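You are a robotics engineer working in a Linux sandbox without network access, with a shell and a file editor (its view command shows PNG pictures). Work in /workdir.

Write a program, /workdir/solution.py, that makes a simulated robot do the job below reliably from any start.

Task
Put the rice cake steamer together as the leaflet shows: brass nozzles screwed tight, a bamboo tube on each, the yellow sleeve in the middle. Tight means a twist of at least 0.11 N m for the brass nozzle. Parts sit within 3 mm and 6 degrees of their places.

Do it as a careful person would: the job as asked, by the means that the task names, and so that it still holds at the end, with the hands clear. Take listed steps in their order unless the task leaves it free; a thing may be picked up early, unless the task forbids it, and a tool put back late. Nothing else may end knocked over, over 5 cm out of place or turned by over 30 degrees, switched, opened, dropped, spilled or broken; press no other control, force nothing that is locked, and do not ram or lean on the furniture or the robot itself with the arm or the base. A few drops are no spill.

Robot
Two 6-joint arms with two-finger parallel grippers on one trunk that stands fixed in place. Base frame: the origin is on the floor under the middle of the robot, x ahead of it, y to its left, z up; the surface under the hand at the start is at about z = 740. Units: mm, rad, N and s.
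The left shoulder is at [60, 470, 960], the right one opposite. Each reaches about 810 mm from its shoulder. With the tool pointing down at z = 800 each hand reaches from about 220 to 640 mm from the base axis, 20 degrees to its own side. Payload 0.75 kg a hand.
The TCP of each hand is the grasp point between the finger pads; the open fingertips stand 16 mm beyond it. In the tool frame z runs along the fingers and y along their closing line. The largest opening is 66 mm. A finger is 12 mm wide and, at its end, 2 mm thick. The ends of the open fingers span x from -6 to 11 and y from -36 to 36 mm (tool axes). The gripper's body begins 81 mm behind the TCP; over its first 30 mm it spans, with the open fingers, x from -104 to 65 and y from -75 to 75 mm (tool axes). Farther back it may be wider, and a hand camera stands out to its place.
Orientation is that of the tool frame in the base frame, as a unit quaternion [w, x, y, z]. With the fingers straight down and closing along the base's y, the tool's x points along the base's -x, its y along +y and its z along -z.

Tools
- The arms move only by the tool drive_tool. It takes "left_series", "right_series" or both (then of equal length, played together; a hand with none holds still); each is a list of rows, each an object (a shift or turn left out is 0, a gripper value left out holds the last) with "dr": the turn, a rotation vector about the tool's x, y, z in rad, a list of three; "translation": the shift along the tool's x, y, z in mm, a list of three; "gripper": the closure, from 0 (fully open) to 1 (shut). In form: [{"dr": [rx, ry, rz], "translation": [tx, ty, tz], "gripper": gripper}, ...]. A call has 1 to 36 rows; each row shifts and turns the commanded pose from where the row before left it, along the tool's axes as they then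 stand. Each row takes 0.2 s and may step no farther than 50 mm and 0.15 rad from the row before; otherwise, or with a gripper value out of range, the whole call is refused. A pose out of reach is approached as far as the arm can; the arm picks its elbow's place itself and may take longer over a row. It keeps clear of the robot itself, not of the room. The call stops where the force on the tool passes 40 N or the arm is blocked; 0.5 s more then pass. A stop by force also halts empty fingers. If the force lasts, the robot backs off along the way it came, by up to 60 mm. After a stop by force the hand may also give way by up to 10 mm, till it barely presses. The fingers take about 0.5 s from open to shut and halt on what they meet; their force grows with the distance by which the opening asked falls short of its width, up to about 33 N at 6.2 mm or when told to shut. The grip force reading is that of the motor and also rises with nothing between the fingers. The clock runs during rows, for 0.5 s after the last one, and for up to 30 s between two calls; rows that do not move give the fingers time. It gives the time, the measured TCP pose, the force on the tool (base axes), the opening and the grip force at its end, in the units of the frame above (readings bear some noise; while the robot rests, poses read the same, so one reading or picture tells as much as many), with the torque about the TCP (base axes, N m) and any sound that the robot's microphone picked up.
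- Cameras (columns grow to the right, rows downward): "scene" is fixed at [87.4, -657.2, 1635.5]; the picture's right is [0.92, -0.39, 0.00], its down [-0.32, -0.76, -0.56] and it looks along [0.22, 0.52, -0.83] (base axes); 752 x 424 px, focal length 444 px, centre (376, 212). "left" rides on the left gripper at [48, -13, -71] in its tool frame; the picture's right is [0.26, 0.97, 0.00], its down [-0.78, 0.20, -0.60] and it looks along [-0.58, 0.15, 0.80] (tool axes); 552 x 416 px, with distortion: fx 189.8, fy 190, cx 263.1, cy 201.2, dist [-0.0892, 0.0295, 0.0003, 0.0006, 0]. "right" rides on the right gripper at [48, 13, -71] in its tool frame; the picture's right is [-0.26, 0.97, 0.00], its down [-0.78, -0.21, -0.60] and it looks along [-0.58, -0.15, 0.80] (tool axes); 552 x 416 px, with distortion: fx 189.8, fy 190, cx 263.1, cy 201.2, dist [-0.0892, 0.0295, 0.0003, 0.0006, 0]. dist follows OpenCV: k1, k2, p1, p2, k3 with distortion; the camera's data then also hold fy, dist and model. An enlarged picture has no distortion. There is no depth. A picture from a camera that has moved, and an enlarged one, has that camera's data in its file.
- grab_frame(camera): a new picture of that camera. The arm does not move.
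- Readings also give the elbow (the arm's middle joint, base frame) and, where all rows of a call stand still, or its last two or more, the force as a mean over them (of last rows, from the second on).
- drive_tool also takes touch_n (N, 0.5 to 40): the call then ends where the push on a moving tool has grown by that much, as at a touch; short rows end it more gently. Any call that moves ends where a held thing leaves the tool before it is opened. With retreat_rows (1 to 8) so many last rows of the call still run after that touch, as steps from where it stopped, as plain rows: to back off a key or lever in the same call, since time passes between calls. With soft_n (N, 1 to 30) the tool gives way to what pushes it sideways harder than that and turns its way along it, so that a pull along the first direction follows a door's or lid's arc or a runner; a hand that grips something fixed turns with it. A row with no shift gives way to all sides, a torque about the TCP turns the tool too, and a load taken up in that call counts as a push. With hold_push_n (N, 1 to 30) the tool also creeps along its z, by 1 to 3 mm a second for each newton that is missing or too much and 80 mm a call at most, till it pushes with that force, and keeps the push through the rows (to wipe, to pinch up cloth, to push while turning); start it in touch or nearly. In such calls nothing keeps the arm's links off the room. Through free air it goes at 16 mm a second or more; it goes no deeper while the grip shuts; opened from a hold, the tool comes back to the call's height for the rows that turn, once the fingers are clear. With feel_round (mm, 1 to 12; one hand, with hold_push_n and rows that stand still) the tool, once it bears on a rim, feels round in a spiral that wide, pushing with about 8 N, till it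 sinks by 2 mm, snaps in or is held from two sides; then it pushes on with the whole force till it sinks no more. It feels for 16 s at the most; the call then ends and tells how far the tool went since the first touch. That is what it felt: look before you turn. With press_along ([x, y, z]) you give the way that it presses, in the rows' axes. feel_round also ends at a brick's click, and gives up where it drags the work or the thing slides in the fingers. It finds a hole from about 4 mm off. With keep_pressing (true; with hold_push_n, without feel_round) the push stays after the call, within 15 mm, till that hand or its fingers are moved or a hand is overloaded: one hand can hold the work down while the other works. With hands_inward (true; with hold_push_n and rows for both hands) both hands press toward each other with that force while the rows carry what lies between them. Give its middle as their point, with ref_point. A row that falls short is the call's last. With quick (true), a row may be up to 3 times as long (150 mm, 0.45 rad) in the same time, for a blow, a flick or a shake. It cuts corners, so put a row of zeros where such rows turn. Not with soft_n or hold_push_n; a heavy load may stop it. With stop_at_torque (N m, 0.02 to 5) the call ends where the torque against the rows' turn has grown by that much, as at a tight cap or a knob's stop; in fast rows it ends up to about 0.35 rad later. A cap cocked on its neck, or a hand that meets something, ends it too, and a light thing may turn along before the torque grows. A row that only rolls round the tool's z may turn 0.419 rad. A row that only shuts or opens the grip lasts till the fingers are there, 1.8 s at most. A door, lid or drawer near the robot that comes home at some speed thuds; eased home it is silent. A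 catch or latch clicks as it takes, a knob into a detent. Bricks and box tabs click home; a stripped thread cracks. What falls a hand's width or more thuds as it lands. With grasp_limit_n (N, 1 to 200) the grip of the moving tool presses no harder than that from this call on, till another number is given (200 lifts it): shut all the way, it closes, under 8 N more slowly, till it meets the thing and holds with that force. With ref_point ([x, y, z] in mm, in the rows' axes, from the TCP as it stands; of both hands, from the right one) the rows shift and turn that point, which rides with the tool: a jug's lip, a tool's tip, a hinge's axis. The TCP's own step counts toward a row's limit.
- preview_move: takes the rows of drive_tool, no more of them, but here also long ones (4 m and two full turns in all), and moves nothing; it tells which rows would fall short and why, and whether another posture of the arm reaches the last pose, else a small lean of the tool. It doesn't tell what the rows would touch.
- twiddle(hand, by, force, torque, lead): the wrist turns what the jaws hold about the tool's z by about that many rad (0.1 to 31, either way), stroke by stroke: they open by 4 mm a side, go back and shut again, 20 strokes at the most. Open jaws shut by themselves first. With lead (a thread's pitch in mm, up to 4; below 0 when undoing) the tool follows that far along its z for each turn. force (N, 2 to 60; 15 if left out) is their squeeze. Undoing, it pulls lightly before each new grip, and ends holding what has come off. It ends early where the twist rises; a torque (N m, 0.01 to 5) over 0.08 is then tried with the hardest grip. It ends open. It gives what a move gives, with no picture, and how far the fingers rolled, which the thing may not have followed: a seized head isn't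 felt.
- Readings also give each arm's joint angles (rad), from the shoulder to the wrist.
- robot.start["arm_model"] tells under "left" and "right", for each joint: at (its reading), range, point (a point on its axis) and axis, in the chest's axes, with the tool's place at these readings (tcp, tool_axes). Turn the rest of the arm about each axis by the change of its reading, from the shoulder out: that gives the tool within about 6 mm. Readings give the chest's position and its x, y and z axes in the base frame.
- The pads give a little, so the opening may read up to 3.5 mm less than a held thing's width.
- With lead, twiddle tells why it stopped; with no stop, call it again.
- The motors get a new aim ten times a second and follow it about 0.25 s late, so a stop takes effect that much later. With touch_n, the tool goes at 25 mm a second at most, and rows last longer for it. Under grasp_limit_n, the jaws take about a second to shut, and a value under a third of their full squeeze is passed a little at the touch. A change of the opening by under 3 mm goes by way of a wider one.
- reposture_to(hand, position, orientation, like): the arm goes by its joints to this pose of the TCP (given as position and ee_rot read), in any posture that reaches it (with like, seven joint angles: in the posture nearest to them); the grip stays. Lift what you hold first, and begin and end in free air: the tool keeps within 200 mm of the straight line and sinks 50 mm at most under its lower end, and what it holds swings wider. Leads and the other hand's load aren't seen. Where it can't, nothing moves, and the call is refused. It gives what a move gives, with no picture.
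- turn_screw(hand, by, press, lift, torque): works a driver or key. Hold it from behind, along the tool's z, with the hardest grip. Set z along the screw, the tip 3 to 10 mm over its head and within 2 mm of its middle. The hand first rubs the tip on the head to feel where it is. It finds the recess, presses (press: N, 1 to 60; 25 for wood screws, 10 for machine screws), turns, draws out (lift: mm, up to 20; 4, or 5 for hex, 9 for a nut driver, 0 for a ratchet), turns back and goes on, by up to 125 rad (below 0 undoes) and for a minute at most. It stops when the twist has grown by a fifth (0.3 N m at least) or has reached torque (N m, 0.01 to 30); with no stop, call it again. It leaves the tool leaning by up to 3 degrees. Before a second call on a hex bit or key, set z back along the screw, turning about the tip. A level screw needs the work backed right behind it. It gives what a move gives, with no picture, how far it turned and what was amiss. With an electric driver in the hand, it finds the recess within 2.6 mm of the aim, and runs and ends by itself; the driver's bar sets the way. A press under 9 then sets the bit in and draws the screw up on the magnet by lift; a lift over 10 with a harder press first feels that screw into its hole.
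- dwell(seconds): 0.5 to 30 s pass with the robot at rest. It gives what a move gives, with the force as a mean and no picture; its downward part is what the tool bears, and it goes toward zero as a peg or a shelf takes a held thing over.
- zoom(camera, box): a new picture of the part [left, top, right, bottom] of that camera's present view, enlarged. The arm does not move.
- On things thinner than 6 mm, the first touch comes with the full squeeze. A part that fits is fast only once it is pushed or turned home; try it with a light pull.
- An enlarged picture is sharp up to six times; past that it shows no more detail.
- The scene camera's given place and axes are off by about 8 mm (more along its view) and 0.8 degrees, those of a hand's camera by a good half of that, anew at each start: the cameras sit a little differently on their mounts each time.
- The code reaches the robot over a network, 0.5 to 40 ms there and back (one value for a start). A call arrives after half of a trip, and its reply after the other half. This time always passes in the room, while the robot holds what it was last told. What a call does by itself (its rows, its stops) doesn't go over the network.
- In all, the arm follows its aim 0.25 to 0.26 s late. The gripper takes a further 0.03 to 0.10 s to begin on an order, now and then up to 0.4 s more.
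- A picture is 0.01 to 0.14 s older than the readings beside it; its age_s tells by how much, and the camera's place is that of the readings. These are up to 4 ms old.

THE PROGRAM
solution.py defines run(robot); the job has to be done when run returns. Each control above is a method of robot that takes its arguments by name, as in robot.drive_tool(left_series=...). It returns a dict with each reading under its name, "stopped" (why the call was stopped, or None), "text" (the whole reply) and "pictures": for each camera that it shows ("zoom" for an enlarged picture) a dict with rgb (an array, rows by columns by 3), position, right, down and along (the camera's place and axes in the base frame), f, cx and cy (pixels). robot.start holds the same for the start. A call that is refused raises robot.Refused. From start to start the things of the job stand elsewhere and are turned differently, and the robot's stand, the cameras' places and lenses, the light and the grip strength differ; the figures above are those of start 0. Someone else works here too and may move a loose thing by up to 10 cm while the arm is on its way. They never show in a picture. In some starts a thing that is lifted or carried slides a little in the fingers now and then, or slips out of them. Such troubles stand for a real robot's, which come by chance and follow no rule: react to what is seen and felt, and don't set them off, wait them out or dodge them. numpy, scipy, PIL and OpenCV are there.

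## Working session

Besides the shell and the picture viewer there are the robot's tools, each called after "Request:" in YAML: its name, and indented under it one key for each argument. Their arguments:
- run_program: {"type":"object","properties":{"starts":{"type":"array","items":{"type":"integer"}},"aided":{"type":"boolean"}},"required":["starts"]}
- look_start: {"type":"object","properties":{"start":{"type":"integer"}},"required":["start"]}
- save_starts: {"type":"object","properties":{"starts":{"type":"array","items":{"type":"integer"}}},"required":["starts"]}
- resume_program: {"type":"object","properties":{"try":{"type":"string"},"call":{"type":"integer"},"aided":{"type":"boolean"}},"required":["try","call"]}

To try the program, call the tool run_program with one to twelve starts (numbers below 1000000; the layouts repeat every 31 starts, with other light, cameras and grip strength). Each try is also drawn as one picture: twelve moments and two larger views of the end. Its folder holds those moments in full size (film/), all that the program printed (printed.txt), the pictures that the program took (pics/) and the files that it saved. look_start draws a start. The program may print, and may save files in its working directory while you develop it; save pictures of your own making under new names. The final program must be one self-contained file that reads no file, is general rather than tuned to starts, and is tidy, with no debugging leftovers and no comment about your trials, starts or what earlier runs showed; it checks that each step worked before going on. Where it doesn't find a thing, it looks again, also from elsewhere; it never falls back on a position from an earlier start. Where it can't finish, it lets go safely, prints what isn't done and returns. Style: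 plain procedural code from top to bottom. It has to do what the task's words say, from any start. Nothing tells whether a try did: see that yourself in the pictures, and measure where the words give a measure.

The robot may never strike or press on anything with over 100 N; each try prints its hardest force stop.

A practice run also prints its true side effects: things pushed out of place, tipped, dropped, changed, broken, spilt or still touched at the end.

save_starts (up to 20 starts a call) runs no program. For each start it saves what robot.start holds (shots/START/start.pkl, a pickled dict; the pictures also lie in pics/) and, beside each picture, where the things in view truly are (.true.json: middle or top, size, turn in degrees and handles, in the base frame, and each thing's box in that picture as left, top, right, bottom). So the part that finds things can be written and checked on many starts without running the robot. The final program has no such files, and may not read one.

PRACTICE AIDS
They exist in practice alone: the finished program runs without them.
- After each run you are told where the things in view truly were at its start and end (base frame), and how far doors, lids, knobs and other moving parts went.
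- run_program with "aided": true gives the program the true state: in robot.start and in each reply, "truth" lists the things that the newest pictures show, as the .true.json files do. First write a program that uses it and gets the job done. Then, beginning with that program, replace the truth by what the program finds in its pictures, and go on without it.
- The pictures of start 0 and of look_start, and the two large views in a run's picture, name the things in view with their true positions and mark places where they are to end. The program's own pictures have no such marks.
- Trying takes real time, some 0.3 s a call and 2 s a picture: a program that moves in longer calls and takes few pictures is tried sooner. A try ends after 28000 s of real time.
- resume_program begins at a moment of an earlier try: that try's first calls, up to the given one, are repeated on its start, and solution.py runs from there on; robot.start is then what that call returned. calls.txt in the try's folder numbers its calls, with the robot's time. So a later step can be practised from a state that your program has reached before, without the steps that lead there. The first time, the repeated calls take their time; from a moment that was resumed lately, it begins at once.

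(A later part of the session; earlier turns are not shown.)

```bash
cd /workdir; ls -la . src old; wc -l src/*.py
```

```text
.:
total 222432
drwxr-xr-x  8 agent agent     4096 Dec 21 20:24 .
drwxr-xr-x 22 root  root      4096 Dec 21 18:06 ..
-rw-r--r--  1 agent agent      646 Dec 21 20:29 a.txt
-rw-r--r--  1 agent agent      549 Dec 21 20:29 b.txt
-rw-r--r--  1 agent agent       54 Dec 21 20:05 build.sh
-rw-r--r--  1 agent agent  1562867 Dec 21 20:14 col.pkl
-rw-r--r--  1 agent agent     1489 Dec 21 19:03 dev.py
-rw-r--r--  1 agent agent     1958 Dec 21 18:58 dims.py
-rw-r--r--  1 agent agent      717 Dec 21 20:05 exp.py
-rw-r--r--  1 agent agent     3672 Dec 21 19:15 jba.py
-rw-r--r--  1 agent agent  1233352 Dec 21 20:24 m.png
-rw-r--r--  1 agent agent  1450215 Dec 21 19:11 m0.png
-rw-r--r--  1 agent agent  2656298 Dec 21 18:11 m1.png
-rw-r--r--  1 agent agent      569 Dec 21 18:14 mont.py
-rw-r--r--  1 agent agent     2326 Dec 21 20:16 off.py
drwxr-xr-x  3 agent agent     4096 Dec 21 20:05 old
-rw-r--r--  1 agent agent      171 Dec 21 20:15 par.sh
drwxr-xr-x  2 agent agent     4096 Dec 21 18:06 pics
-rw-r--r--  1 agent agent      434 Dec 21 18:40 rl.py
drwxr-xr-x 38 agent agent     4096 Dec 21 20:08 runs
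drwxr-xr-x 18 agent agent     4096 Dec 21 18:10 shots
-rw-r--r--  1 agent agent    29901 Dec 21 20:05 solution.py
drwxr-xr-x  2 agent agent     4096 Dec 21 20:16 src
drwxr-xr-x  3 agent agent     4096 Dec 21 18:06 start0
-rw-r--r--  1 agent agent 18390146 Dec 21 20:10 sv0.pkl
-rw-r--r--  1 agent agent 18390434 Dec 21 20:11 sv1.pkl
-rw-r--r--  1 agent agent 18390914 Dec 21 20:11 sv11.pkl
-rw-r--r--  1 agent agent 18389534 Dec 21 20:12 sv14.pkl
-rw-r--r--  1 agent agent 18391022 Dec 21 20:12 sv15.pkl
-rw-r--r--  1 agent agent 18390146 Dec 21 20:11 sv2.pkl
-rw-r--r--  1 agent agent 18390536 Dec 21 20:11 sv4.pkl
-rw-r--r--  1 agent agent 18391238 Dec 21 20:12 sv5.pkl
-rw-r--r--  1 agent agent 18390218 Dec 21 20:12 sv6.pkl
-rw-r--r--  1 agent agent 18391712 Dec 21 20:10 sv7.pkl
-rw-r--r--  1 agent agent 18389564 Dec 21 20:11 sv8.pkl
-rw-r--r--  1 agent agent 18391334 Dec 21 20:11 sv9.pkl
-rw-r--r--  1 agent agent      746 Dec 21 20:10 t_cal.py
-rw-r--r--  1 agent agent     2947 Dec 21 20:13 t_col.py
-rw-r--r--  1 agent agent     1571 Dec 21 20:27 t_find.py
-rw-r--r--  1 agent agent     1011 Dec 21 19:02 t_lay.py
-rw-r--r--  1 agent agent      741 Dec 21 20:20 t_lv.py
-rw-r--r--  1 agent agent      822 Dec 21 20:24 t_n.py
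-rw-r--r--  1 agent agent     1088 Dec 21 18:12 t_tab.py
-rw-r--r--  1 agent agent     4414 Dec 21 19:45 xlib.py

old:
total 964
drwxr-xr-x 3 agent agent   4096 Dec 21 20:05 .
drwxr-xr-x 8 agent agent   4096 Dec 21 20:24 ..
-rw-r--r-- 1 agent agent   4343 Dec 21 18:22 ba.py
-rw-r--r-- 1 agent agent    769 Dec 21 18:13 base.py
-rw-r--r-- 1 agent agent   1489 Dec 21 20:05 dev.py
-rw-r--r-- 1 agent agent   2050 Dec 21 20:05 exp.py
-rw-r--r-- 1 agent agent   1556 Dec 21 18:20 kin.py
-rw-r--r-- 1 agent agent 445632 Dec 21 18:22 obs0.pkl
-rw-r--r-- 1 agent agent 432546 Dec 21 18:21 obs10.pkl
-rw-r--r-- 1 agent agent   2383 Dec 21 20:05 off.py
-rw-r--r-- 1 agent agent   2433 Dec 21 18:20 sfm.py
drwxr-xr-x 2 agent agent   4096 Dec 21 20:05 src1
-rw-r--r-- 1 agent agent   1967 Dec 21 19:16 t_b.py
-rw-r--r-- 1 agent agent    651 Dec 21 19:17 t_b2.py
-rw-r--r-- 1 agent agent    606 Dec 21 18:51 t_c.py
-rw-r--r-- 1 agent agent    832 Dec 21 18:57 t_c0.py
-rw-r--r-- 1 agent agent    610 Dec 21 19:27 t_d.py
-rw-r--r-- 1 agent agent   1324 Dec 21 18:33 t_f.py
-rw-r--r-- 1 agent agent   3289 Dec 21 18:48 t_fing.py
-rw-r--r-- 1 agent agent    642 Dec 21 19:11 t_g.py
-rw-r--r-- 1 agent agent    676 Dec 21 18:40 t_j.py
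-rw-r--r-- 1 agent agent   1047 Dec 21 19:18 t_k.py
-rw-r--r-- 1 agent agent    874 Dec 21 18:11 t_mont.py
-rw-r--r-- 1 agent agent    867 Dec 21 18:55 t_v.py
-rw-r--r-- 1 agent agent    299 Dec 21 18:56 t_z.py
-rw-r--r-- 1 agent agent   4414 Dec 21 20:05 xlib.py

src:
total 64
drwxr-xr-x 2 agent agent  4096 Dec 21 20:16 .
drwxr-xr-x 8 agent agent  4096 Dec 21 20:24 ..
-rw-r--r-- 1 agent agent  4278 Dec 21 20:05 a_core.py
-rw-r--r-- 1 agent agent  4668 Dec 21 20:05 b_move.py
-rw-r--r-- 1 agent agent 10729 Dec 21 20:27 c_see.py
-rw-r--r-- 1 agent agent  8270 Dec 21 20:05 d_calib.py
-rw-r--r-- 1 agent agent  2386 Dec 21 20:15 e_parts.py
-rw-r--r-- 1 agent agent 11150 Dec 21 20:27 f_find.py
  136 src/a_core.py
  125 src/b_move.py
  208 src/c_see.py
  163 src/d_calib.py
   49 src/e_parts.py
  219 src/f_find.py
  900 total
```

```bash
cd /workdir; cat src/a_core.py src/b_move.py
```

```text
"""Puts the rice cake steamer together: lid, three screwed nozzles, three tubes, three sleeves.

The hand cameras first calibrate the arms and find the parts. Every part is measured again just
before it is gripped, while it is held, and after it is let go. Lengths are in mm, angles in rad.
"""
from types import SimpleNamespace as Bag

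import cv2
import numpy as np
from scipy.spatial.transform import Rotation

S = Bag()  # the robot, its last reply, and what is known of the arms and of the things
X, Y, Z = np.eye(3)


class Trouble(Exception):
    """A step didn't go as it should."""


# ---------------------------------------------------------------- poses, as 4 x 4 matrices or arrays of them

def unit(v):
    return v / np.linalg.norm(v, axis=-1, keepdims=True)


def length(v):
    return np.linalg.norm(v, axis=-1)


def at(p):
    p = np.asarray(p, float)
    T = np.zeros(p.shape[:-1] + (4, 4)) + np.eye(4)
    T[..., :3, 3] = p
    return T


def about(axis, angle):
    """A turn about X, Y or Z."""
    k = int(np.argmax(axis))
    i, j = (k + 1) % 3, (k + 2) % 3
    T = np.zeros(np.shape(angle) + (4, 4)) + np.eye(4)
    T[..., i, i] = T[..., j, j] = np.cos(angle)
    T[..., j, i], T[..., i, j] = np.sin(angle), -np.sin(angle)
    return T


def frame(R, p):
    T = at(p)
    T[..., :3, :3] = R
    return T


def turn(vector):
    return cv2.Rodrigues(np.asarray(vector, float))[0]


def turn_vector(R):
    return Rotation.from_matrix(R).as_rotvec()


def place(T):
    return T[..., :3, 3]


def apply(T, points):
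    return points @ np.swapaxes(T[..., :3, :3], -1, -2) + (place(T) if T.ndim == 2 else place(T)[..., None, :])


def inverse(T):
    return np.linalg.inv(T)


def between(A, B, share):
    R = A[:3, :3] @ turn(share * turn_vector(A[:3, :3].T @ B[:3, :3]))
    return frame(R, place(A) + share * (place(B) - place(A)))


def gap(A, B):
    """The distance and the angle between two poses."""
    return length(place(A) - place(B)), length(turn_vector(A[:3, :3].T @ B[:3, :3]))


def tilt_of(T):
    return np.arccos(np.clip(T[..., 2, 2], -1, 1))


def yaw_of(T):
    return np.arctan2(T[..., 1, 0], T[..., 0, 0])


def pointing(p, heading=0.0, lean=0.0):
    """A tool pose with the fingers down, leaning toward the heading; the camera looks that way too."""
    return at(p) @ about(Z, heading) @ about(Y, np.pi - np.asarray(lean))


def grid(*axes):
    return np.stack(np.meshgrid(*axes, indexing="ij"), -1).reshape(-1, len(axes)).astype(float)


# ---------------------------------------------------------------- the arms

SIDE = {"left": 1, "right": -1}
ELBOW_OFFSET, UPPER_ARM, FOREARM, HAND, WIDEST = 59.55, 300.0, 300.0, 199.7, 66.0
JOINT_LOW = np.array([-2.2, -1.5, 0.42, -2.7, 0.22, -2.95])
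JOINT_HIGH = np.array([2.2, 1.17, 2.7, 2.7, 2.1, 2.95])


def shoulder(hand):
    return np.array([60.0, SIDE[hand] * 470.0, 960.0])


def forward(hand, q):
    s, q = -SIDE[hand], np.moveaxis(q, -1, 0)
    elbow = at(shoulder(hand)) @ about(Z, s * q[0]) @ about(Y, q[1]) @ at([ELBOW_OFFSET, 0, UPPER_ARM])
    wrist = elbow @ about(Y, q[2]) @ at(FOREARM * Z)
    return wrist @ about(Z, s * q[3]) @ about(Y, q[4]) @ about(Z, s * q[5]) @ at(HAND * Z)


def backward(hand, T):
    """The joint angles of tool poses; NaN where the arm is too short."""
    s, w = -SIDE[hand], place(T) - HAND * T[..., :3, 2] - shoulder(hand)
    upper, span = np.hypot(ELBOW_OFFSET, UPPER_ARM), length(w)
    span = np.where((span > 100) & (span < upper + FOREARM), span, np.nan)
    waist, slope = np.arctan2(w[..., 1], w[..., 0]), np.arctan2(length(w[..., :2]), w[..., 2])
    first = slope - np.arccos((upper**2 + span**2 - FOREARM**2) / (2 * upper * span))
    first -= np.arctan2(ELBOW_OFFSET, UPPER_ARM)
    second = slope + np.arccos((FOREARM**2 + span**2 - upper**2) / (2 * FOREARM * span))
    M = about(Y, -second) @ about(Z, -waist) @ T
    return np.stack([s * waist, first, second - first, s * np.arctan2(M[..., 1, 2], M[..., 0, 2]),
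                     tilt_of(M), s * np.arctan2(M[..., 2, 1], -M[..., 2, 0])], -1)


def slack(hand, q):
    """How far true joint angles are from the nearest limit; below 0 if out of reach."""
    q = q - S.arm[hand].offsets
    return np.nan_to_num(np.minimum(q - JOINT_LOW, JOINT_HIGH - q).min(-1), nan=-1)


# ---------------------------------------------------------------- moving the soft arms

JOINT_BAND = np.array([0.0013, 0.0105, 0.0033, 0.003, 0.0015, 0.0015])  # half of the friction's dead band
JOINT_STILL = np.array([0.0005, 0.0007, 0.001, 0.004, 0.004, 0.006])


def read_pose(hand):
    w, x, y, z = S.reply[hand + "_ee_rot"]
    return frame(Rotation.from_quat([x, y, z, w]).as_matrix(), S.reply[hand + "_position"])


def motors(hand):
    """The motors' angles, refined by the finer reading of the tool's pose."""
    coarse = np.array(S.reply[hand + "_joint angles"])[[0, 1, 3, 4, 5, 6]]
    fine = backward(hand, read_pose(hand))
    return fine if np.abs(fine - coarse).max() < 0.02 else coarse


def joints(hand):
    return motors(hand) + S.arm[hand].offsets


def tool(hand):
    """Where the tool truly is."""
    return forward(hand, joints(hand))


def opening(hand):
    return S.reply[hand + "_opening"]


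def forget_aim(hand):
    """At the start and after a stop, the robot's aim lies where the arm stands."""
    arm = S.arm[hand]
    arm.aim, arm.sag, arm.way = motors(hand), np.zeros(6), np.zeros(6)


def send(hand, rows, **options):
    for k in range(0, len(rows), 36):
        S.reply = S.robot.drive_tool(**{hand + "_series": rows[k:k + 36]}, **options)
        if S.reply["stopped"] or "out of reach" in S.reply["text"]:
            forget_aim(hand)
            raise Trouble(f"the {hand} arm " + ("was stopped" if S.reply["stopped"] else "fell short"))


def drive(hand, path):
    """Drive through true joint angles. Each joint's aim leads by its sag and by its friction band."""
    arm = S.arm[hand]
    if np.isnan(path).any() or slack(hand, path).min() < min(-0.06, slack(hand, joints(hand)) - 0.02):
        raise Trouble(f"a pose is out of the {hand} arm's reach")
    last = turned = motors(hand)
    aim, way, lead, rows = arm.aim, arm.way, arm.aim - last, []
    for q in path - arm.offsets:
        moving = np.abs(q - last) > JOINT_STILL
        flips = moving & (np.sign(q - last) != way)
        way = np.where(moving, np.sign(q - last), way)
        lead = np.where(flips, arm.sag + way * JOINT_BAND, lead)
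        turned, last = np.where(flips, last, turned), np.where(moving, q, last)
        A, B = forward(hand, aim), forward(hand, last + lead)
        far, angle = gap(A, B)
        n = int(max(far / 48, angle / 0.145)) + 1
        for k in range(n):
            step = inverse(between(A, B, k / n)) @ between(A, B, (k + 1) / n)
            rows.append({"translation": place(step).tolist(), "dr": turn_vector(step[:3, :3]).tolist()})
        aim = last + lead
    send(hand, rows + [{}])
    q = motors(hand)
    if np.abs(aim - q).max() > 0.25:
        forget_aim(hand)
        raise Trouble(f"the {hand} arm didn't get where it was sent")
    arm.sag = np.where((q - turned) * way > 0.003, aim - q - way * JOINT_BAND, arm.sag)
    arm.aim, arm.way = aim, way


def step_to(hand, T):
    drive(hand, backward(hand, T[None]))


def eased(rows):
    """Shares of a way, one for each row, that begin and end gently."""
    n = max(1, int(np.ceil(rows)))
    steps = np.ones(n) if n < 3 else np.r_[0.3, 0.7, np.ones(n - 2), 0.7, 0.3]
    return np.cumsum(steps) / steps.sum()


def line(hand, T, speed=80):
    """Move straight to a pose."""
    A = tool(hand)
    far, angle = gap(A, T)
    drive(hand, backward(hand, np.array([between(A, T, s) for s in eased(max(far, 300 * angle) / (0.2 * speed))])))


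def rise(hand, height, speed=80):
    line(hand, at(height * Z) @ tool(hand), speed)


def settle(hand, T, point=np.zeros(3), within=0.6, rounds=6):
    """Correct what the soft joints leave over, till a point of the tool's frame is where T has it."""
    for _ in range(rounds):
        A = tool(hand)
        miss, askew = apply(T, point) - apply(A, point), gap(A, T)[1] > 0.015
        if length(miss * [1, 1, 0.5]) < within and not askew:
            return
        step_to(hand, T if askew else at(0.9 * miss) @ A)


def roll(hand, angle):
    """Turn the last joint alone."""
    n = int(np.ceil(abs(angle) / 0.41))
    send(hand, [{"dr": [0, 0, float(angle / n)]}] * n + [{}])
    S.arm[hand].aim[5] -= SIDE[hand] * angle
    S.arm[hand].way[5] = np.sign(-SIDE[hand] * angle)


def jaws(hand, width):
    send(hand, [{"gripper": float(1 - min(width, WIDEST) / WIDEST)}])


def swing_path(hand, a, b, speed=180):
    """Joint angles from a to b, one set for each row."""
    tips = place(forward(hand, a + np.linspace(0, 1, 7)[:, None] * (b - a)))
    rows = max(length(np.diff(tips, axis=0)).sum() / (0.2 * speed), np.abs(b - a).max() / (0.2 * speed / 270))
    return a + eased(rows)[:, None] * (b - a)
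```

```bash
cd /workdir; cat src/c_see.py src/d_calib.py
```

```text
# ---------------------------------------------------------------- pictures, outlines and fits

def make_view(picture, camera, hand, width):
    """A picture with its camera's true pose and its colour gradients."""
    rgb = picture["rgb"]
    soft = np.log(cv2.GaussianBlur(rgb.astype(np.float32), (0, 0), 0.8) + 30)
    gx, gy = (cv2.Sobel(soft, cv2.CV_32F, a, 1 - a, scale=2500).astype(np.int16) for a in (1, 0))
    k1, k2, p1, p2 = np.array(picture.get("dist", np.zeros(5)), float)[:4]
    grain = np.percentile(length(gx[::3, ::3]), 30)
    return Bag(rgb=rgb, gx=gx, gy=gy, hand=hand, width=width, camera=camera, lens=(k1, k2, p1, p2),
               f=np.array([picture["f"], picture.get("fy", picture["f"])]),
               centre=np.array([picture["cx"], picture["cy"]]), faint=max(240, 3.5 * grain),
               usable=np.ones(rgb.shape[:2], bool))


def project(view, points):
    """Pixels and depths of points. What lies outside of the lens's field gets a pixel off the picture."""
    v = (points - place(view.camera)) @ view.camera[:3, :3]
    depth = np.maximum(v[..., 2], 1e-3)
    x, y = np.clip(v[..., 0] / depth, -2.3, 2.3), np.clip(v[..., 1] / depth, -2.3, 2.3)
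    k1, k2, p1, p2 = view.lens
    r = x * x + y * y
    bulge = 1 + r * (k1 + k2 * r)
    pixels = np.stack([x * bulge + 2 * p1 * x * y + p2 * (r + 2 * x * x),
                       y * bulge + p1 * (r + 2 * y * y) + 2 * p2 * x * y], -1)
    return pixels * view.f + view.centre, depth


def lookup(image, pixels, outside=0):
    u, v = np.rint(pixels[..., 0]).astype(int), np.rint(pixels[..., 1]).astype(int)
    inside = (u >= 2) & (v >= 2) & (u < image.shape[1] - 2) & (v < image.shape[0] - 2)
    values = image[np.where(inside, v, 0), np.where(inside, u, 0)]
    values[~inside] = outside
    return values


def loop(half_x, half_y, radius, z, x=0.0, y=0.0, spacing=2.5):
    """Points and tangents round a level rectangle with round corners."""
    a = np.linspace(0, 2 * np.pi, max(24, 4 * int(np.pi * radius / spacing / 2)), endpoint=False) + 0.01
    c, s = np.cos(a), np.sin(a)
    parts = [np.c_[x + np.sign(c) * (half_x - radius) + radius * c,
                   y + np.sign(s) * (half_y - radius) + radius * s, z + 0 * a, -s, c, 0 * a]]
    for sign in (1, -1):
        if half_x > radius:
            parts.append(stroke([x - half_x + radius, y + sign * half_y, z], [x + half_x - radius, y + sign * half_y, z], 4))
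        if half_y > radius:
            parts.append(stroke([x + sign * half_x, y - half_y + radius, z], [x + sign * half_x, y + half_y - radius, z], 4))
    return np.vstack(parts)


def ring(radius, z, x=0.0, y=0.0):
    return loop(radius, radius, radius, z, x, y)


def stroke(a, b, spacing=2.5):
    a, b = np.array(a, float), np.array(b, float)
    n = max(2, int(length(b - a) / spacing))
    return np.c_[a + (b - a) * ((np.arange(n)[:, None] + 0.5) / n), np.tile(unit(b - a), (n, 1))]


def shape(lines=(), rods=(), blocks=(), slabs=()):
    """Edges (lines), upright cylinders (x, y, radius, foot, top) and boxes (low, high corner).

    Rods and blocks show their silhouettes and hide what is behind them; slabs only hide."""
    return Bag(lines=list(lines), rods=list(rods), blocks=list(blocks), slabs=list(slabs))


def inside(form, points):
    """Which points lie in the form's solids."""
    out = np.zeros(len(points), bool)
    for low, high in form.blocks + form.slabs:
        out |= ((points > low) & (points < high)).all(1)
    for x, y, radius, foot, top in form.rods:
        out |= (length(points[:, :2] - [x, y]) < radius) & (points[:, 2] > foot) & (points[:, 2] < top)
    return out


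def hidden(form, eye, points):
    """Which points the form's solids hide from the eye; all in the form's frame."""
    d = points - eye
    d = np.where(np.abs(d) < 1e-9, 1e-9, d)
    out = np.zeros(len(points), bool)
    for low, high in form.blocks + form.slabs:
        a, b = (np.add(low, 0.3) - eye) / d, (np.subtract(high, 0.3) - eye) / d
        near, far = np.minimum(a, b).max(1), np.maximum(a, b).min(1)
        out |= (near < far) & (near < 1) & (far > 0)
    for x, y, radius, foot, top in form.rods:
        e = eye[:2] - [x, y]
        flat = (d[:, :2] ** 2).sum(1)
        mid = -(d[:, :2] @ e) / flat
        half = np.sqrt(np.maximum(mid**2 - (e @ e - (radius - 0.3) ** 2) / flat, 0))
        a, b = (foot + 0.3 - eye[2]) / d[:, 2], (top - 0.3 - eye[2]) / d[:, 2]
        near, far = np.maximum(mid - half, np.minimum(a, b)), np.minimum(mid + half, np.maximum(a, b))
        out |= (near < far) & (near < 1) & (far > 0)
    return out


def outline(form, eye):
    """Points and tangents of the edges that an eye sees; all in the form's frame."""
    parts = list(form.lines)
    for x, y, radius, foot, top in form.rods:
        e = eye[:2] - [x, y]
        if length(e) > radius + 1:
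            for sign in (1, -1):
                a = np.arctan2(e[1], e[0]) + sign * np.arccos(radius / length(e))
                p = [x + radius * np.cos(a), y + radius * np.sin(a)]
                parts.append(stroke([*p, foot], [*p, top], 3.5))
    for low, high in form.blocks:
        faces = [(low, np.less(eye, low)), (high, np.greater(eye, high))]
        for k in range(3):
            i, j = (k + 1) % 3, (k + 2) % 3
            for at_i, shows_i in faces:
                for at_j, shows_j in faces:
                    if shows_i[i] != shows_j[j]:
                        a, b = np.zeros(3), np.zeros(3)
                        a[[i, j, k]], b[[i, j, k]] = (at_i[i], at_j[j], low[k] + 1), (at_i[i], at_j[j], high[k] - 1)
                        parts.append(stroke(a, b))
    edges = np.vstack(parts)
    return edges[~hidden(form, eye, edges[:, :3])]


def visible_edges(view, form, T, others):
    eye = place(view.camera)
    edges = outline(form, apply(inverse(T), eye))
    points, tangents = apply(T, edges[:, :3]), edges[:, 3:] @ T[:3, :3].T
    shown = lookup(view.usable, project(view, points)[0], False)
    for other in others:
        back = inverse(other.pose)
        shown &= ~hidden(other.form, apply(back, eye), apply(back, points))
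    return points[shown], tangents[shown]


def match_edges(view, points, tangents, reach):
    """For each point: how far the picture's edge lies beside it (mm), how clear it is, and
    how that distance changes as the point moves."""
    pixels, depth = project(view, points)
    slope = np.stack([project(view, points + 0.1 * e)[0] - pixels for e in np.eye(3)], -1) / 0.1
    along = unit(np.einsum("nij,nj->ni", slope, tangents) + 1e-9)
    across = np.c_[-along[:, 1], along[:, 0]]
    pull = np.einsum("ni,nij->nj", across, slope)
    scale = length(pull)
    span = np.maximum(reach * scale, 1.6)
    steps = np.arange(-np.ceil(min(span.max(), 60)) - 1, np.ceil(min(span.max(), 60)) + 1.1, 0.7)
    steps -= steps.mean()
    probes = (pixels[:, None] + steps[:, None] * across[:, None]).astype(np.float32)
    gx, gy = (cv2.remap(g, probes, None, cv2.INTER_LINEAR) for g in (view.gx, view.gy))
    a, b = across[:, :1, None], across[:, 1:, None]
    crossing = length(gx * a + gy * b)
    strength = (crossing - 1.5 * length(gy * a - gx * b)) * lookup(view.usable, probes, False)
    left, mid, right = crossing[:, :-2], crossing[:, 1:-1], crossing[:, 2:]
    strength, steps = strength[:, 1:-1], steps[1:-1]
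    peaks = (mid >= left) & (mid > right) & (strength > 0.5 * view.faint)
    clear = strength / (np.abs(strength) + view.faint)
    merit = peaks * clear * np.exp(-0.7 * (steps / span[:, None]) ** 2) * (np.abs(steps) <= span[:, None])
    n, best = np.arange(len(points)), merit.argmax(1)
    fine = 0.35 * (right - left)[n, best] / np.maximum((2 * mid - left - right)[n, best], 1e-9)
    found = merit[n, best] > 0
    return np.where(found, steps[best] + fine, 0) / scale, found * clear[n, best], pull / scale[:, None], scale


def fit(views, form, T, shift=(5, 5, 5), tilt=(0, 0, 0), reaches=(4, 3, 2, 1.2, 1.0), others=(), prior=None):
    """Move a pose till the form's outline lies on the pictures' edges.

    shift (mm) and tilt (degrees) tell how far it may be from the prior, along the base's axes.
    Gives the pose, the share of the outline that matches, and the number of points on it."""
    prior = T if prior is None else prior
    firm = 1 / (np.r_[shift, np.radians(tilt)] + 1e-5) ** 2
    share, count = 0.0, 0
    for reach in reaches:
        found = []
        for view in views:
            points, tangents = visible_edges(view, form, T, others)
            if len(points) >= 8:
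                off, clear, pull, scale = match_edges(view, points, tangents, reach)
                found.append(np.c_[off, clear, scale, pull, np.cross(points - place(T), pull)])
        if not found:
            return T, 0.0, 0
        found = np.vstack(found)
        off, clear, scale, J = found[:, 0], found[:, 1], found[:, 2], found[:, 3:]
        spread = np.hypot(0.3, 0.4 / scale)
        away = np.r_[place(T) - place(prior), turn_vector(T[:3, :3] @ prior[:3, :3].T)]
        step = np.zeros(6)
        for loose in (0.6 * reach, 0.4 * reach, 0.25 * reach, 0.25 * reach):
            w = clear / (1 + ((off - J @ step) / np.maximum(loose, spread)) ** 2) ** 2 / spread**2 / 6
            step = np.linalg.solve(J.T @ (J * w[:, None]) + np.diag(firm), J.T @ (w * off) - firm * away)
        T = frame(turn(step[3:]) @ T[:3, :3], place(T) + step[:3])
        share, count = np.mean(clear * np.exp(-0.5 * ((off - J @ step) / (1.3 * spread)) ** 2)), len(off)
    return T, share, count


def scan(views, form, poses, shifts, step, others=(), count=2):
    """The poses whose outlines lie best on the pictures' edges, each tried at all the shifts (step mm apart)."""
    scores = np.zeros((len(poses), len(shifts)))
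    for view in views:
        doubled = ((view.gx + np.complex64(1j) * view.gy) ** 2).sum(2)
        doubled *= view.usable / (np.abs(doubled) + np.float32(1.5 * view.faint) ** 2)
        blur = np.clip(0.35 * step * view.f[0] / project(view, place(poses[0]))[1], 0.7, 12)
        field = cv2.GaussianBlur(np.dstack([doubled.real, doubled.imag]), (0, 0), blur).view(np.complex64)[..., 0]
        field *= max(1, blur / 2)
        for score, T in zip(scores, poses):
            points, tangents = visible_edges(view, form, T, others)
            few = slice(0, None, len(points) // 70 + 1)
            along = (project(view, points[few] + 0.1 * tangents[few])[0] - project(view, points[few])[0]) @ [1, 1j]
            found = lookup(field, project(view, points[few] + shifts[:, None])[0])
            score -= (found * np.exp(-2j * np.angle(along))).real.sum(1) / (len(along) + 15)
    return [at(shifts[scores[k].argmax()]) @ poses[k] for k in np.argsort(-scores.max(1))[:count]]


# ---------------------------------------------------------------- where the cameras and the hands truly are

# One finger in the tool's axes, y counted from half of the opening: three edges, and solids that cover it.
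FINGER_EDGES = [[(-3.0, 0.3, 13), (-23.05, 6.0, -40)], [(7.9, 3.4, 13.3), (16.54, 22.44, -30)],
                [(-0.3, 0.05, 16), (5.9, 0.2, 16)]]
FINGER_HULLS = [[(-1.8, 0, 16), (7.4, 0.2, 16), (7.4, 2.2, 16), (16.5, 22.4, -30), (19, 7, -45), (-30, 7.5, -56),
                 (-20, 30, -45)],
                [(16.5, 8, -30), (20, 22, -33), (20, 44, -37), (24, 44, -48), (24, 8, -48), (-30, 7.5, -56),
                 (-30, 7, -85), (10, 7, -80), (10, 50, -75)]]


def given_pose(picture):
    axes = np.array([picture["right"], picture["down"], picture["along"]], float).T
    return frame(Rotation.from_matrix(axes).as_matrix(), picture["position"])


def finger_points(points, side, width):
    return (np.array(points, float) + [0, width / 2, 0]) * [1, side, 1]


def finger_edges(width):
    return [stroke(*finger_points(edge, side, width), 1.5) for side in (1, -1) for edge in FINGER_EDGES]


def mask_fingers(view, mount):
    seen_from_tool = Bag(**{**vars(view), "camera": mount})
    mask = np.zeros(view.usable.shape, np.uint8)
    for side in (1, -1):
        for hull in FINGER_HULLS:
            corners = finger_points(hull, side, view.width)
            shares = np.linspace(0, 1, 5)[:, None, None, None]
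            cloud = (corners + shares * (corners[:, None] - corners)).reshape(-1, 3)
            cv2.fillConvexPoly(mask, cv2.convexHull(np.rint(project(seen_from_tool, cloud)[0]).astype(np.int32)), 1)
    margin = 2 * int(view.f[0] / 70) + 1
    view.usable = cv2.dilate(mask, np.ones((margin, margin), np.uint8)) == 0


def place_view(view):
    """Give a view its camera's true pose, from the motors' angles and what the calibration knows."""
    arm = S.arm[view.hand]
    view.camera = forward(view.hand, view.motors + arm.offsets) @ arm.mount


def hand_view(hand, picture):
    view = make_view(picture, None, hand, opening(hand))
    view.motors = backward(hand, given_pose(picture) @ inverse(S.arm[hand].given_mount))
    if not np.abs(view.motors - motors(hand)).max() < 0.03:
        view.motors = motors(hand)
    place_view(view)
    mask_fingers(view, S.arm[hand].mount)
    return view


def find_mount(hand, pictures, nominal):
    """The camera's pose on the hand, from the open fingers: they alone stay put in all pictures."""
    steady = np.percentile(np.array([p["rgb"] for p in pictures]), 70, axis=0).astype(np.uint8)
    view = make_view({**pictures[0], "rgb": steady}, nominal, hand, WIDEST)
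    light = cv2.GaussianBlur(np.log(steady.mean(2, dtype=np.float32) + 20), (0, 0), 1.5)
    edges = finger_edges(WIDEST)
    inward = np.vstack([np.tile(d, (len(e), 1)) for e, d in zip(edges, [X, -X, -Z] * 2)])[::2] * 1.5
    points = np.vstack(edges)[::2, :3]
    across = np.arange(-14, 14.1, 1.0)
    best, offset = -np.inf, None
    for along in np.arange(-26, 26.1, 2.0):
        shifts = np.stack(np.meshgrid(across, across, [along]), -1).reshape(-1, 1, 3) @ nominal[:3, :3].T
        outer, inner = (lookup(light, project(view, points + s * inward - shifts)[0]) for s in (-1, 1))
        contrast = (outer - inner).clip(-1, 0.8).mean(1)
        if contrast.max() > best:
            best, offset = contrast.max(), shifts[contrast.argmax(), 0]
    place = nominal[:3, 3]
    fingers = shape([e - np.r_[place + offset, 0, 0, 0] for e in edges])
    T, share, _ = fit([view], fingers, frame(np.eye(3), place), (8, 8, 8), (0.35,) * 3, (3, 2, 1.5, 1, 0.7, 0.7))
    if share < 0.4:
        raise Trouble(f"the {hand} camera doesn't show its fingers clearly")
    return frame(np.eye(3), place + offset) @ inverse(T) @ nominal


def rays(view, pixels):
    K = np.array([[view.f[0], 0, view.centre[0]], [0, view.f[1], view.centre[1]], [0, 0, 1]])
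    flat = cv2.undistortPointsIter(np.array(pixels, float)[:, None], K, np.array(view.lens), None, None, (3, 40, 1e-9))
    return np.c_[flat[:, 0], np.ones(len(flat))]


def tie_points(views):
    """Spots that show in three or more views: rows of (spot, view, ray in the camera's axes)."""
    sift, matcher, found, root = cv2.SIFT_create(1500, contrastThreshold=0.01), cv2.BFMatcher(), [], {}
    for view in views:
        free = cv2.erode(view.usable.astype(np.uint8), np.ones((7, 7), np.uint8))
        keys, looks = sift.detectAndCompute(cv2.cvtColor(view.rgb, cv2.COLOR_RGB2GRAY), free)
        looks = np.sqrt(looks / looks.sum(1, keepdims=True))
        found.append((rays(view, [k.pt for k in keys]), looks))

    def leader(key):
        while root.setdefault(key, key) != key:
            key = root[key]
        return key

    for i, a in enumerate(views):
        for j, b in enumerate(views[:i]):
            base = b.camera[:3, 3] - a.camera[:3, 3]
            if np.linalg.norm(base) > 400:
                continue
            pairs = np.array([(m.queryIdx, m.trainIdx) for m, n in matcher.knnMatch(found[i][1], found[j][1], k=2)
                              if m.distance < 0.78 * n.distance], int).reshape(-1, 2)
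            u, v = found[i][0][pairs[:, 0]], found[j][0][pairs[:, 1]]
            fair = np.abs((unit(np.cross(base, u @ a.camera[:3, :3].T)) * unit(v @ b.camera[:3, :3].T)).sum(1)) < 0.25
            if fair.sum() < 12:
                continue
            agree = cv2.findEssentialMat(u[fair, :2], v[fair, :2], np.eye(3), cv2.RANSAC, 0.999, 0.9 / a.f[0])[1]
            if agree is not None and agree.sum() >= 12:
                for m, n in pairs[fair][agree[:, 0] > 0]:
                    root[leader((i, m))] = leader((j, n))
    tracks = {}
    for key in list(root):
        tracks.setdefault(leader(key), []).append(key)
    tracks = [t for t in tracks.values() if len({i for i, _ in t}) == len(t) >= 3]
    return np.array([(k, i, *unit(found[i][0][m])) for k, track in enumerate(tracks) for i, m in track])


def triangulate(ties, cameras, weights):
    """The spots, and for each sighting its miss (rad) and its distance."""
    spot, T = ties[:, 0].astype(int), cameras[ties[:, 1].astype(int)]
    d = np.einsum("nij,nj->ni", T[:, :3, :3], ties[:, 2:])
    A = (np.eye(3) - d[:, :, None] * d[:, None, :]) * weights[:, None, None]
    rows = np.c_[A.reshape(-1, 9), np.einsum("nij,nj->ni", A, T[:, :3, 3])]
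    sums = np.stack([np.bincount(spot, column) for column in rows.T], 1)
    spots = np.linalg.solve(sums[:, :9].reshape(-1, 3, 3) + 1e-9 * np.eye(3), sums[:, 9:, None])[..., 0]
    v = spots[spot] - T[:, :3, 3]
    return spots, np.cross(unit(v), d), np.linalg.norm(v, axis=1)


def calibrate(views):
    """Find the joints' offsets that make all views agree. Gives the well-seen spots of the room."""
    ties = tie_points(views)
    if len(ties) < 150:
        raise Trouble("the pictures have too little in common to calibrate the arms")
    spread = np.tile(np.r_[np.radians([0.4, 0.7, 1.0, 2.5, 2.5, 2.5]), [0.4] * 3, np.radians([0.25] * 3)], 2)

    def arms(x):
        return {hand: (y[:6], frame(turn(y[9:]) @ S.arm[hand].mount[:3, :3], S.arm[hand].mount[:3, 3] + y[6:9]))
                for hand, y in zip(SIDE, (x * spread).reshape(2, -1))}

    def solve(x, weights):
        a = arms(x)
        return triangulate(ties, np.array([forward(v.hand, v.motors + a[v.hand][0]) @ a[v.hand][1] for v in views]), weights)

    x, trust, near = np.zeros(len(spread)), np.ones(len(ties)), 1.0
    for _ in range(14):
        spots, miss, distance = solve(x, trust * near)
        miss = np.linalg.norm(miss, axis=1)
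        trust, near = 1 / (1 + (miss / max(0.002, 1.5 * np.median(miss))) ** 2), (300 / distance.clip(100, 3000)) ** 2
        r = [(solve(x + 1e-3 * e, trust * near)[1] * np.sqrt(trust)[:, None]).ravel() / 0.012
             for e in np.vstack([0 * x, np.eye(len(x))])]
        J = (np.array(r[1:]) - r[0]).T / 1e-3
        x -= np.linalg.solve(J.T @ J + np.eye(len(x)), J.T @ r[0] + x)
    for hand, (offsets, mount) in arms(x).items():
        S.arm[hand].offsets, S.arm[hand].mount = offsets, mount
    for view in views:
        place_view(view)
    S.dbg = (x * spread, np.median(miss) * 190, len(ties))
    return spots[np.bincount(ties[:, 0].astype(int), miss > 0.006) == 0]
```

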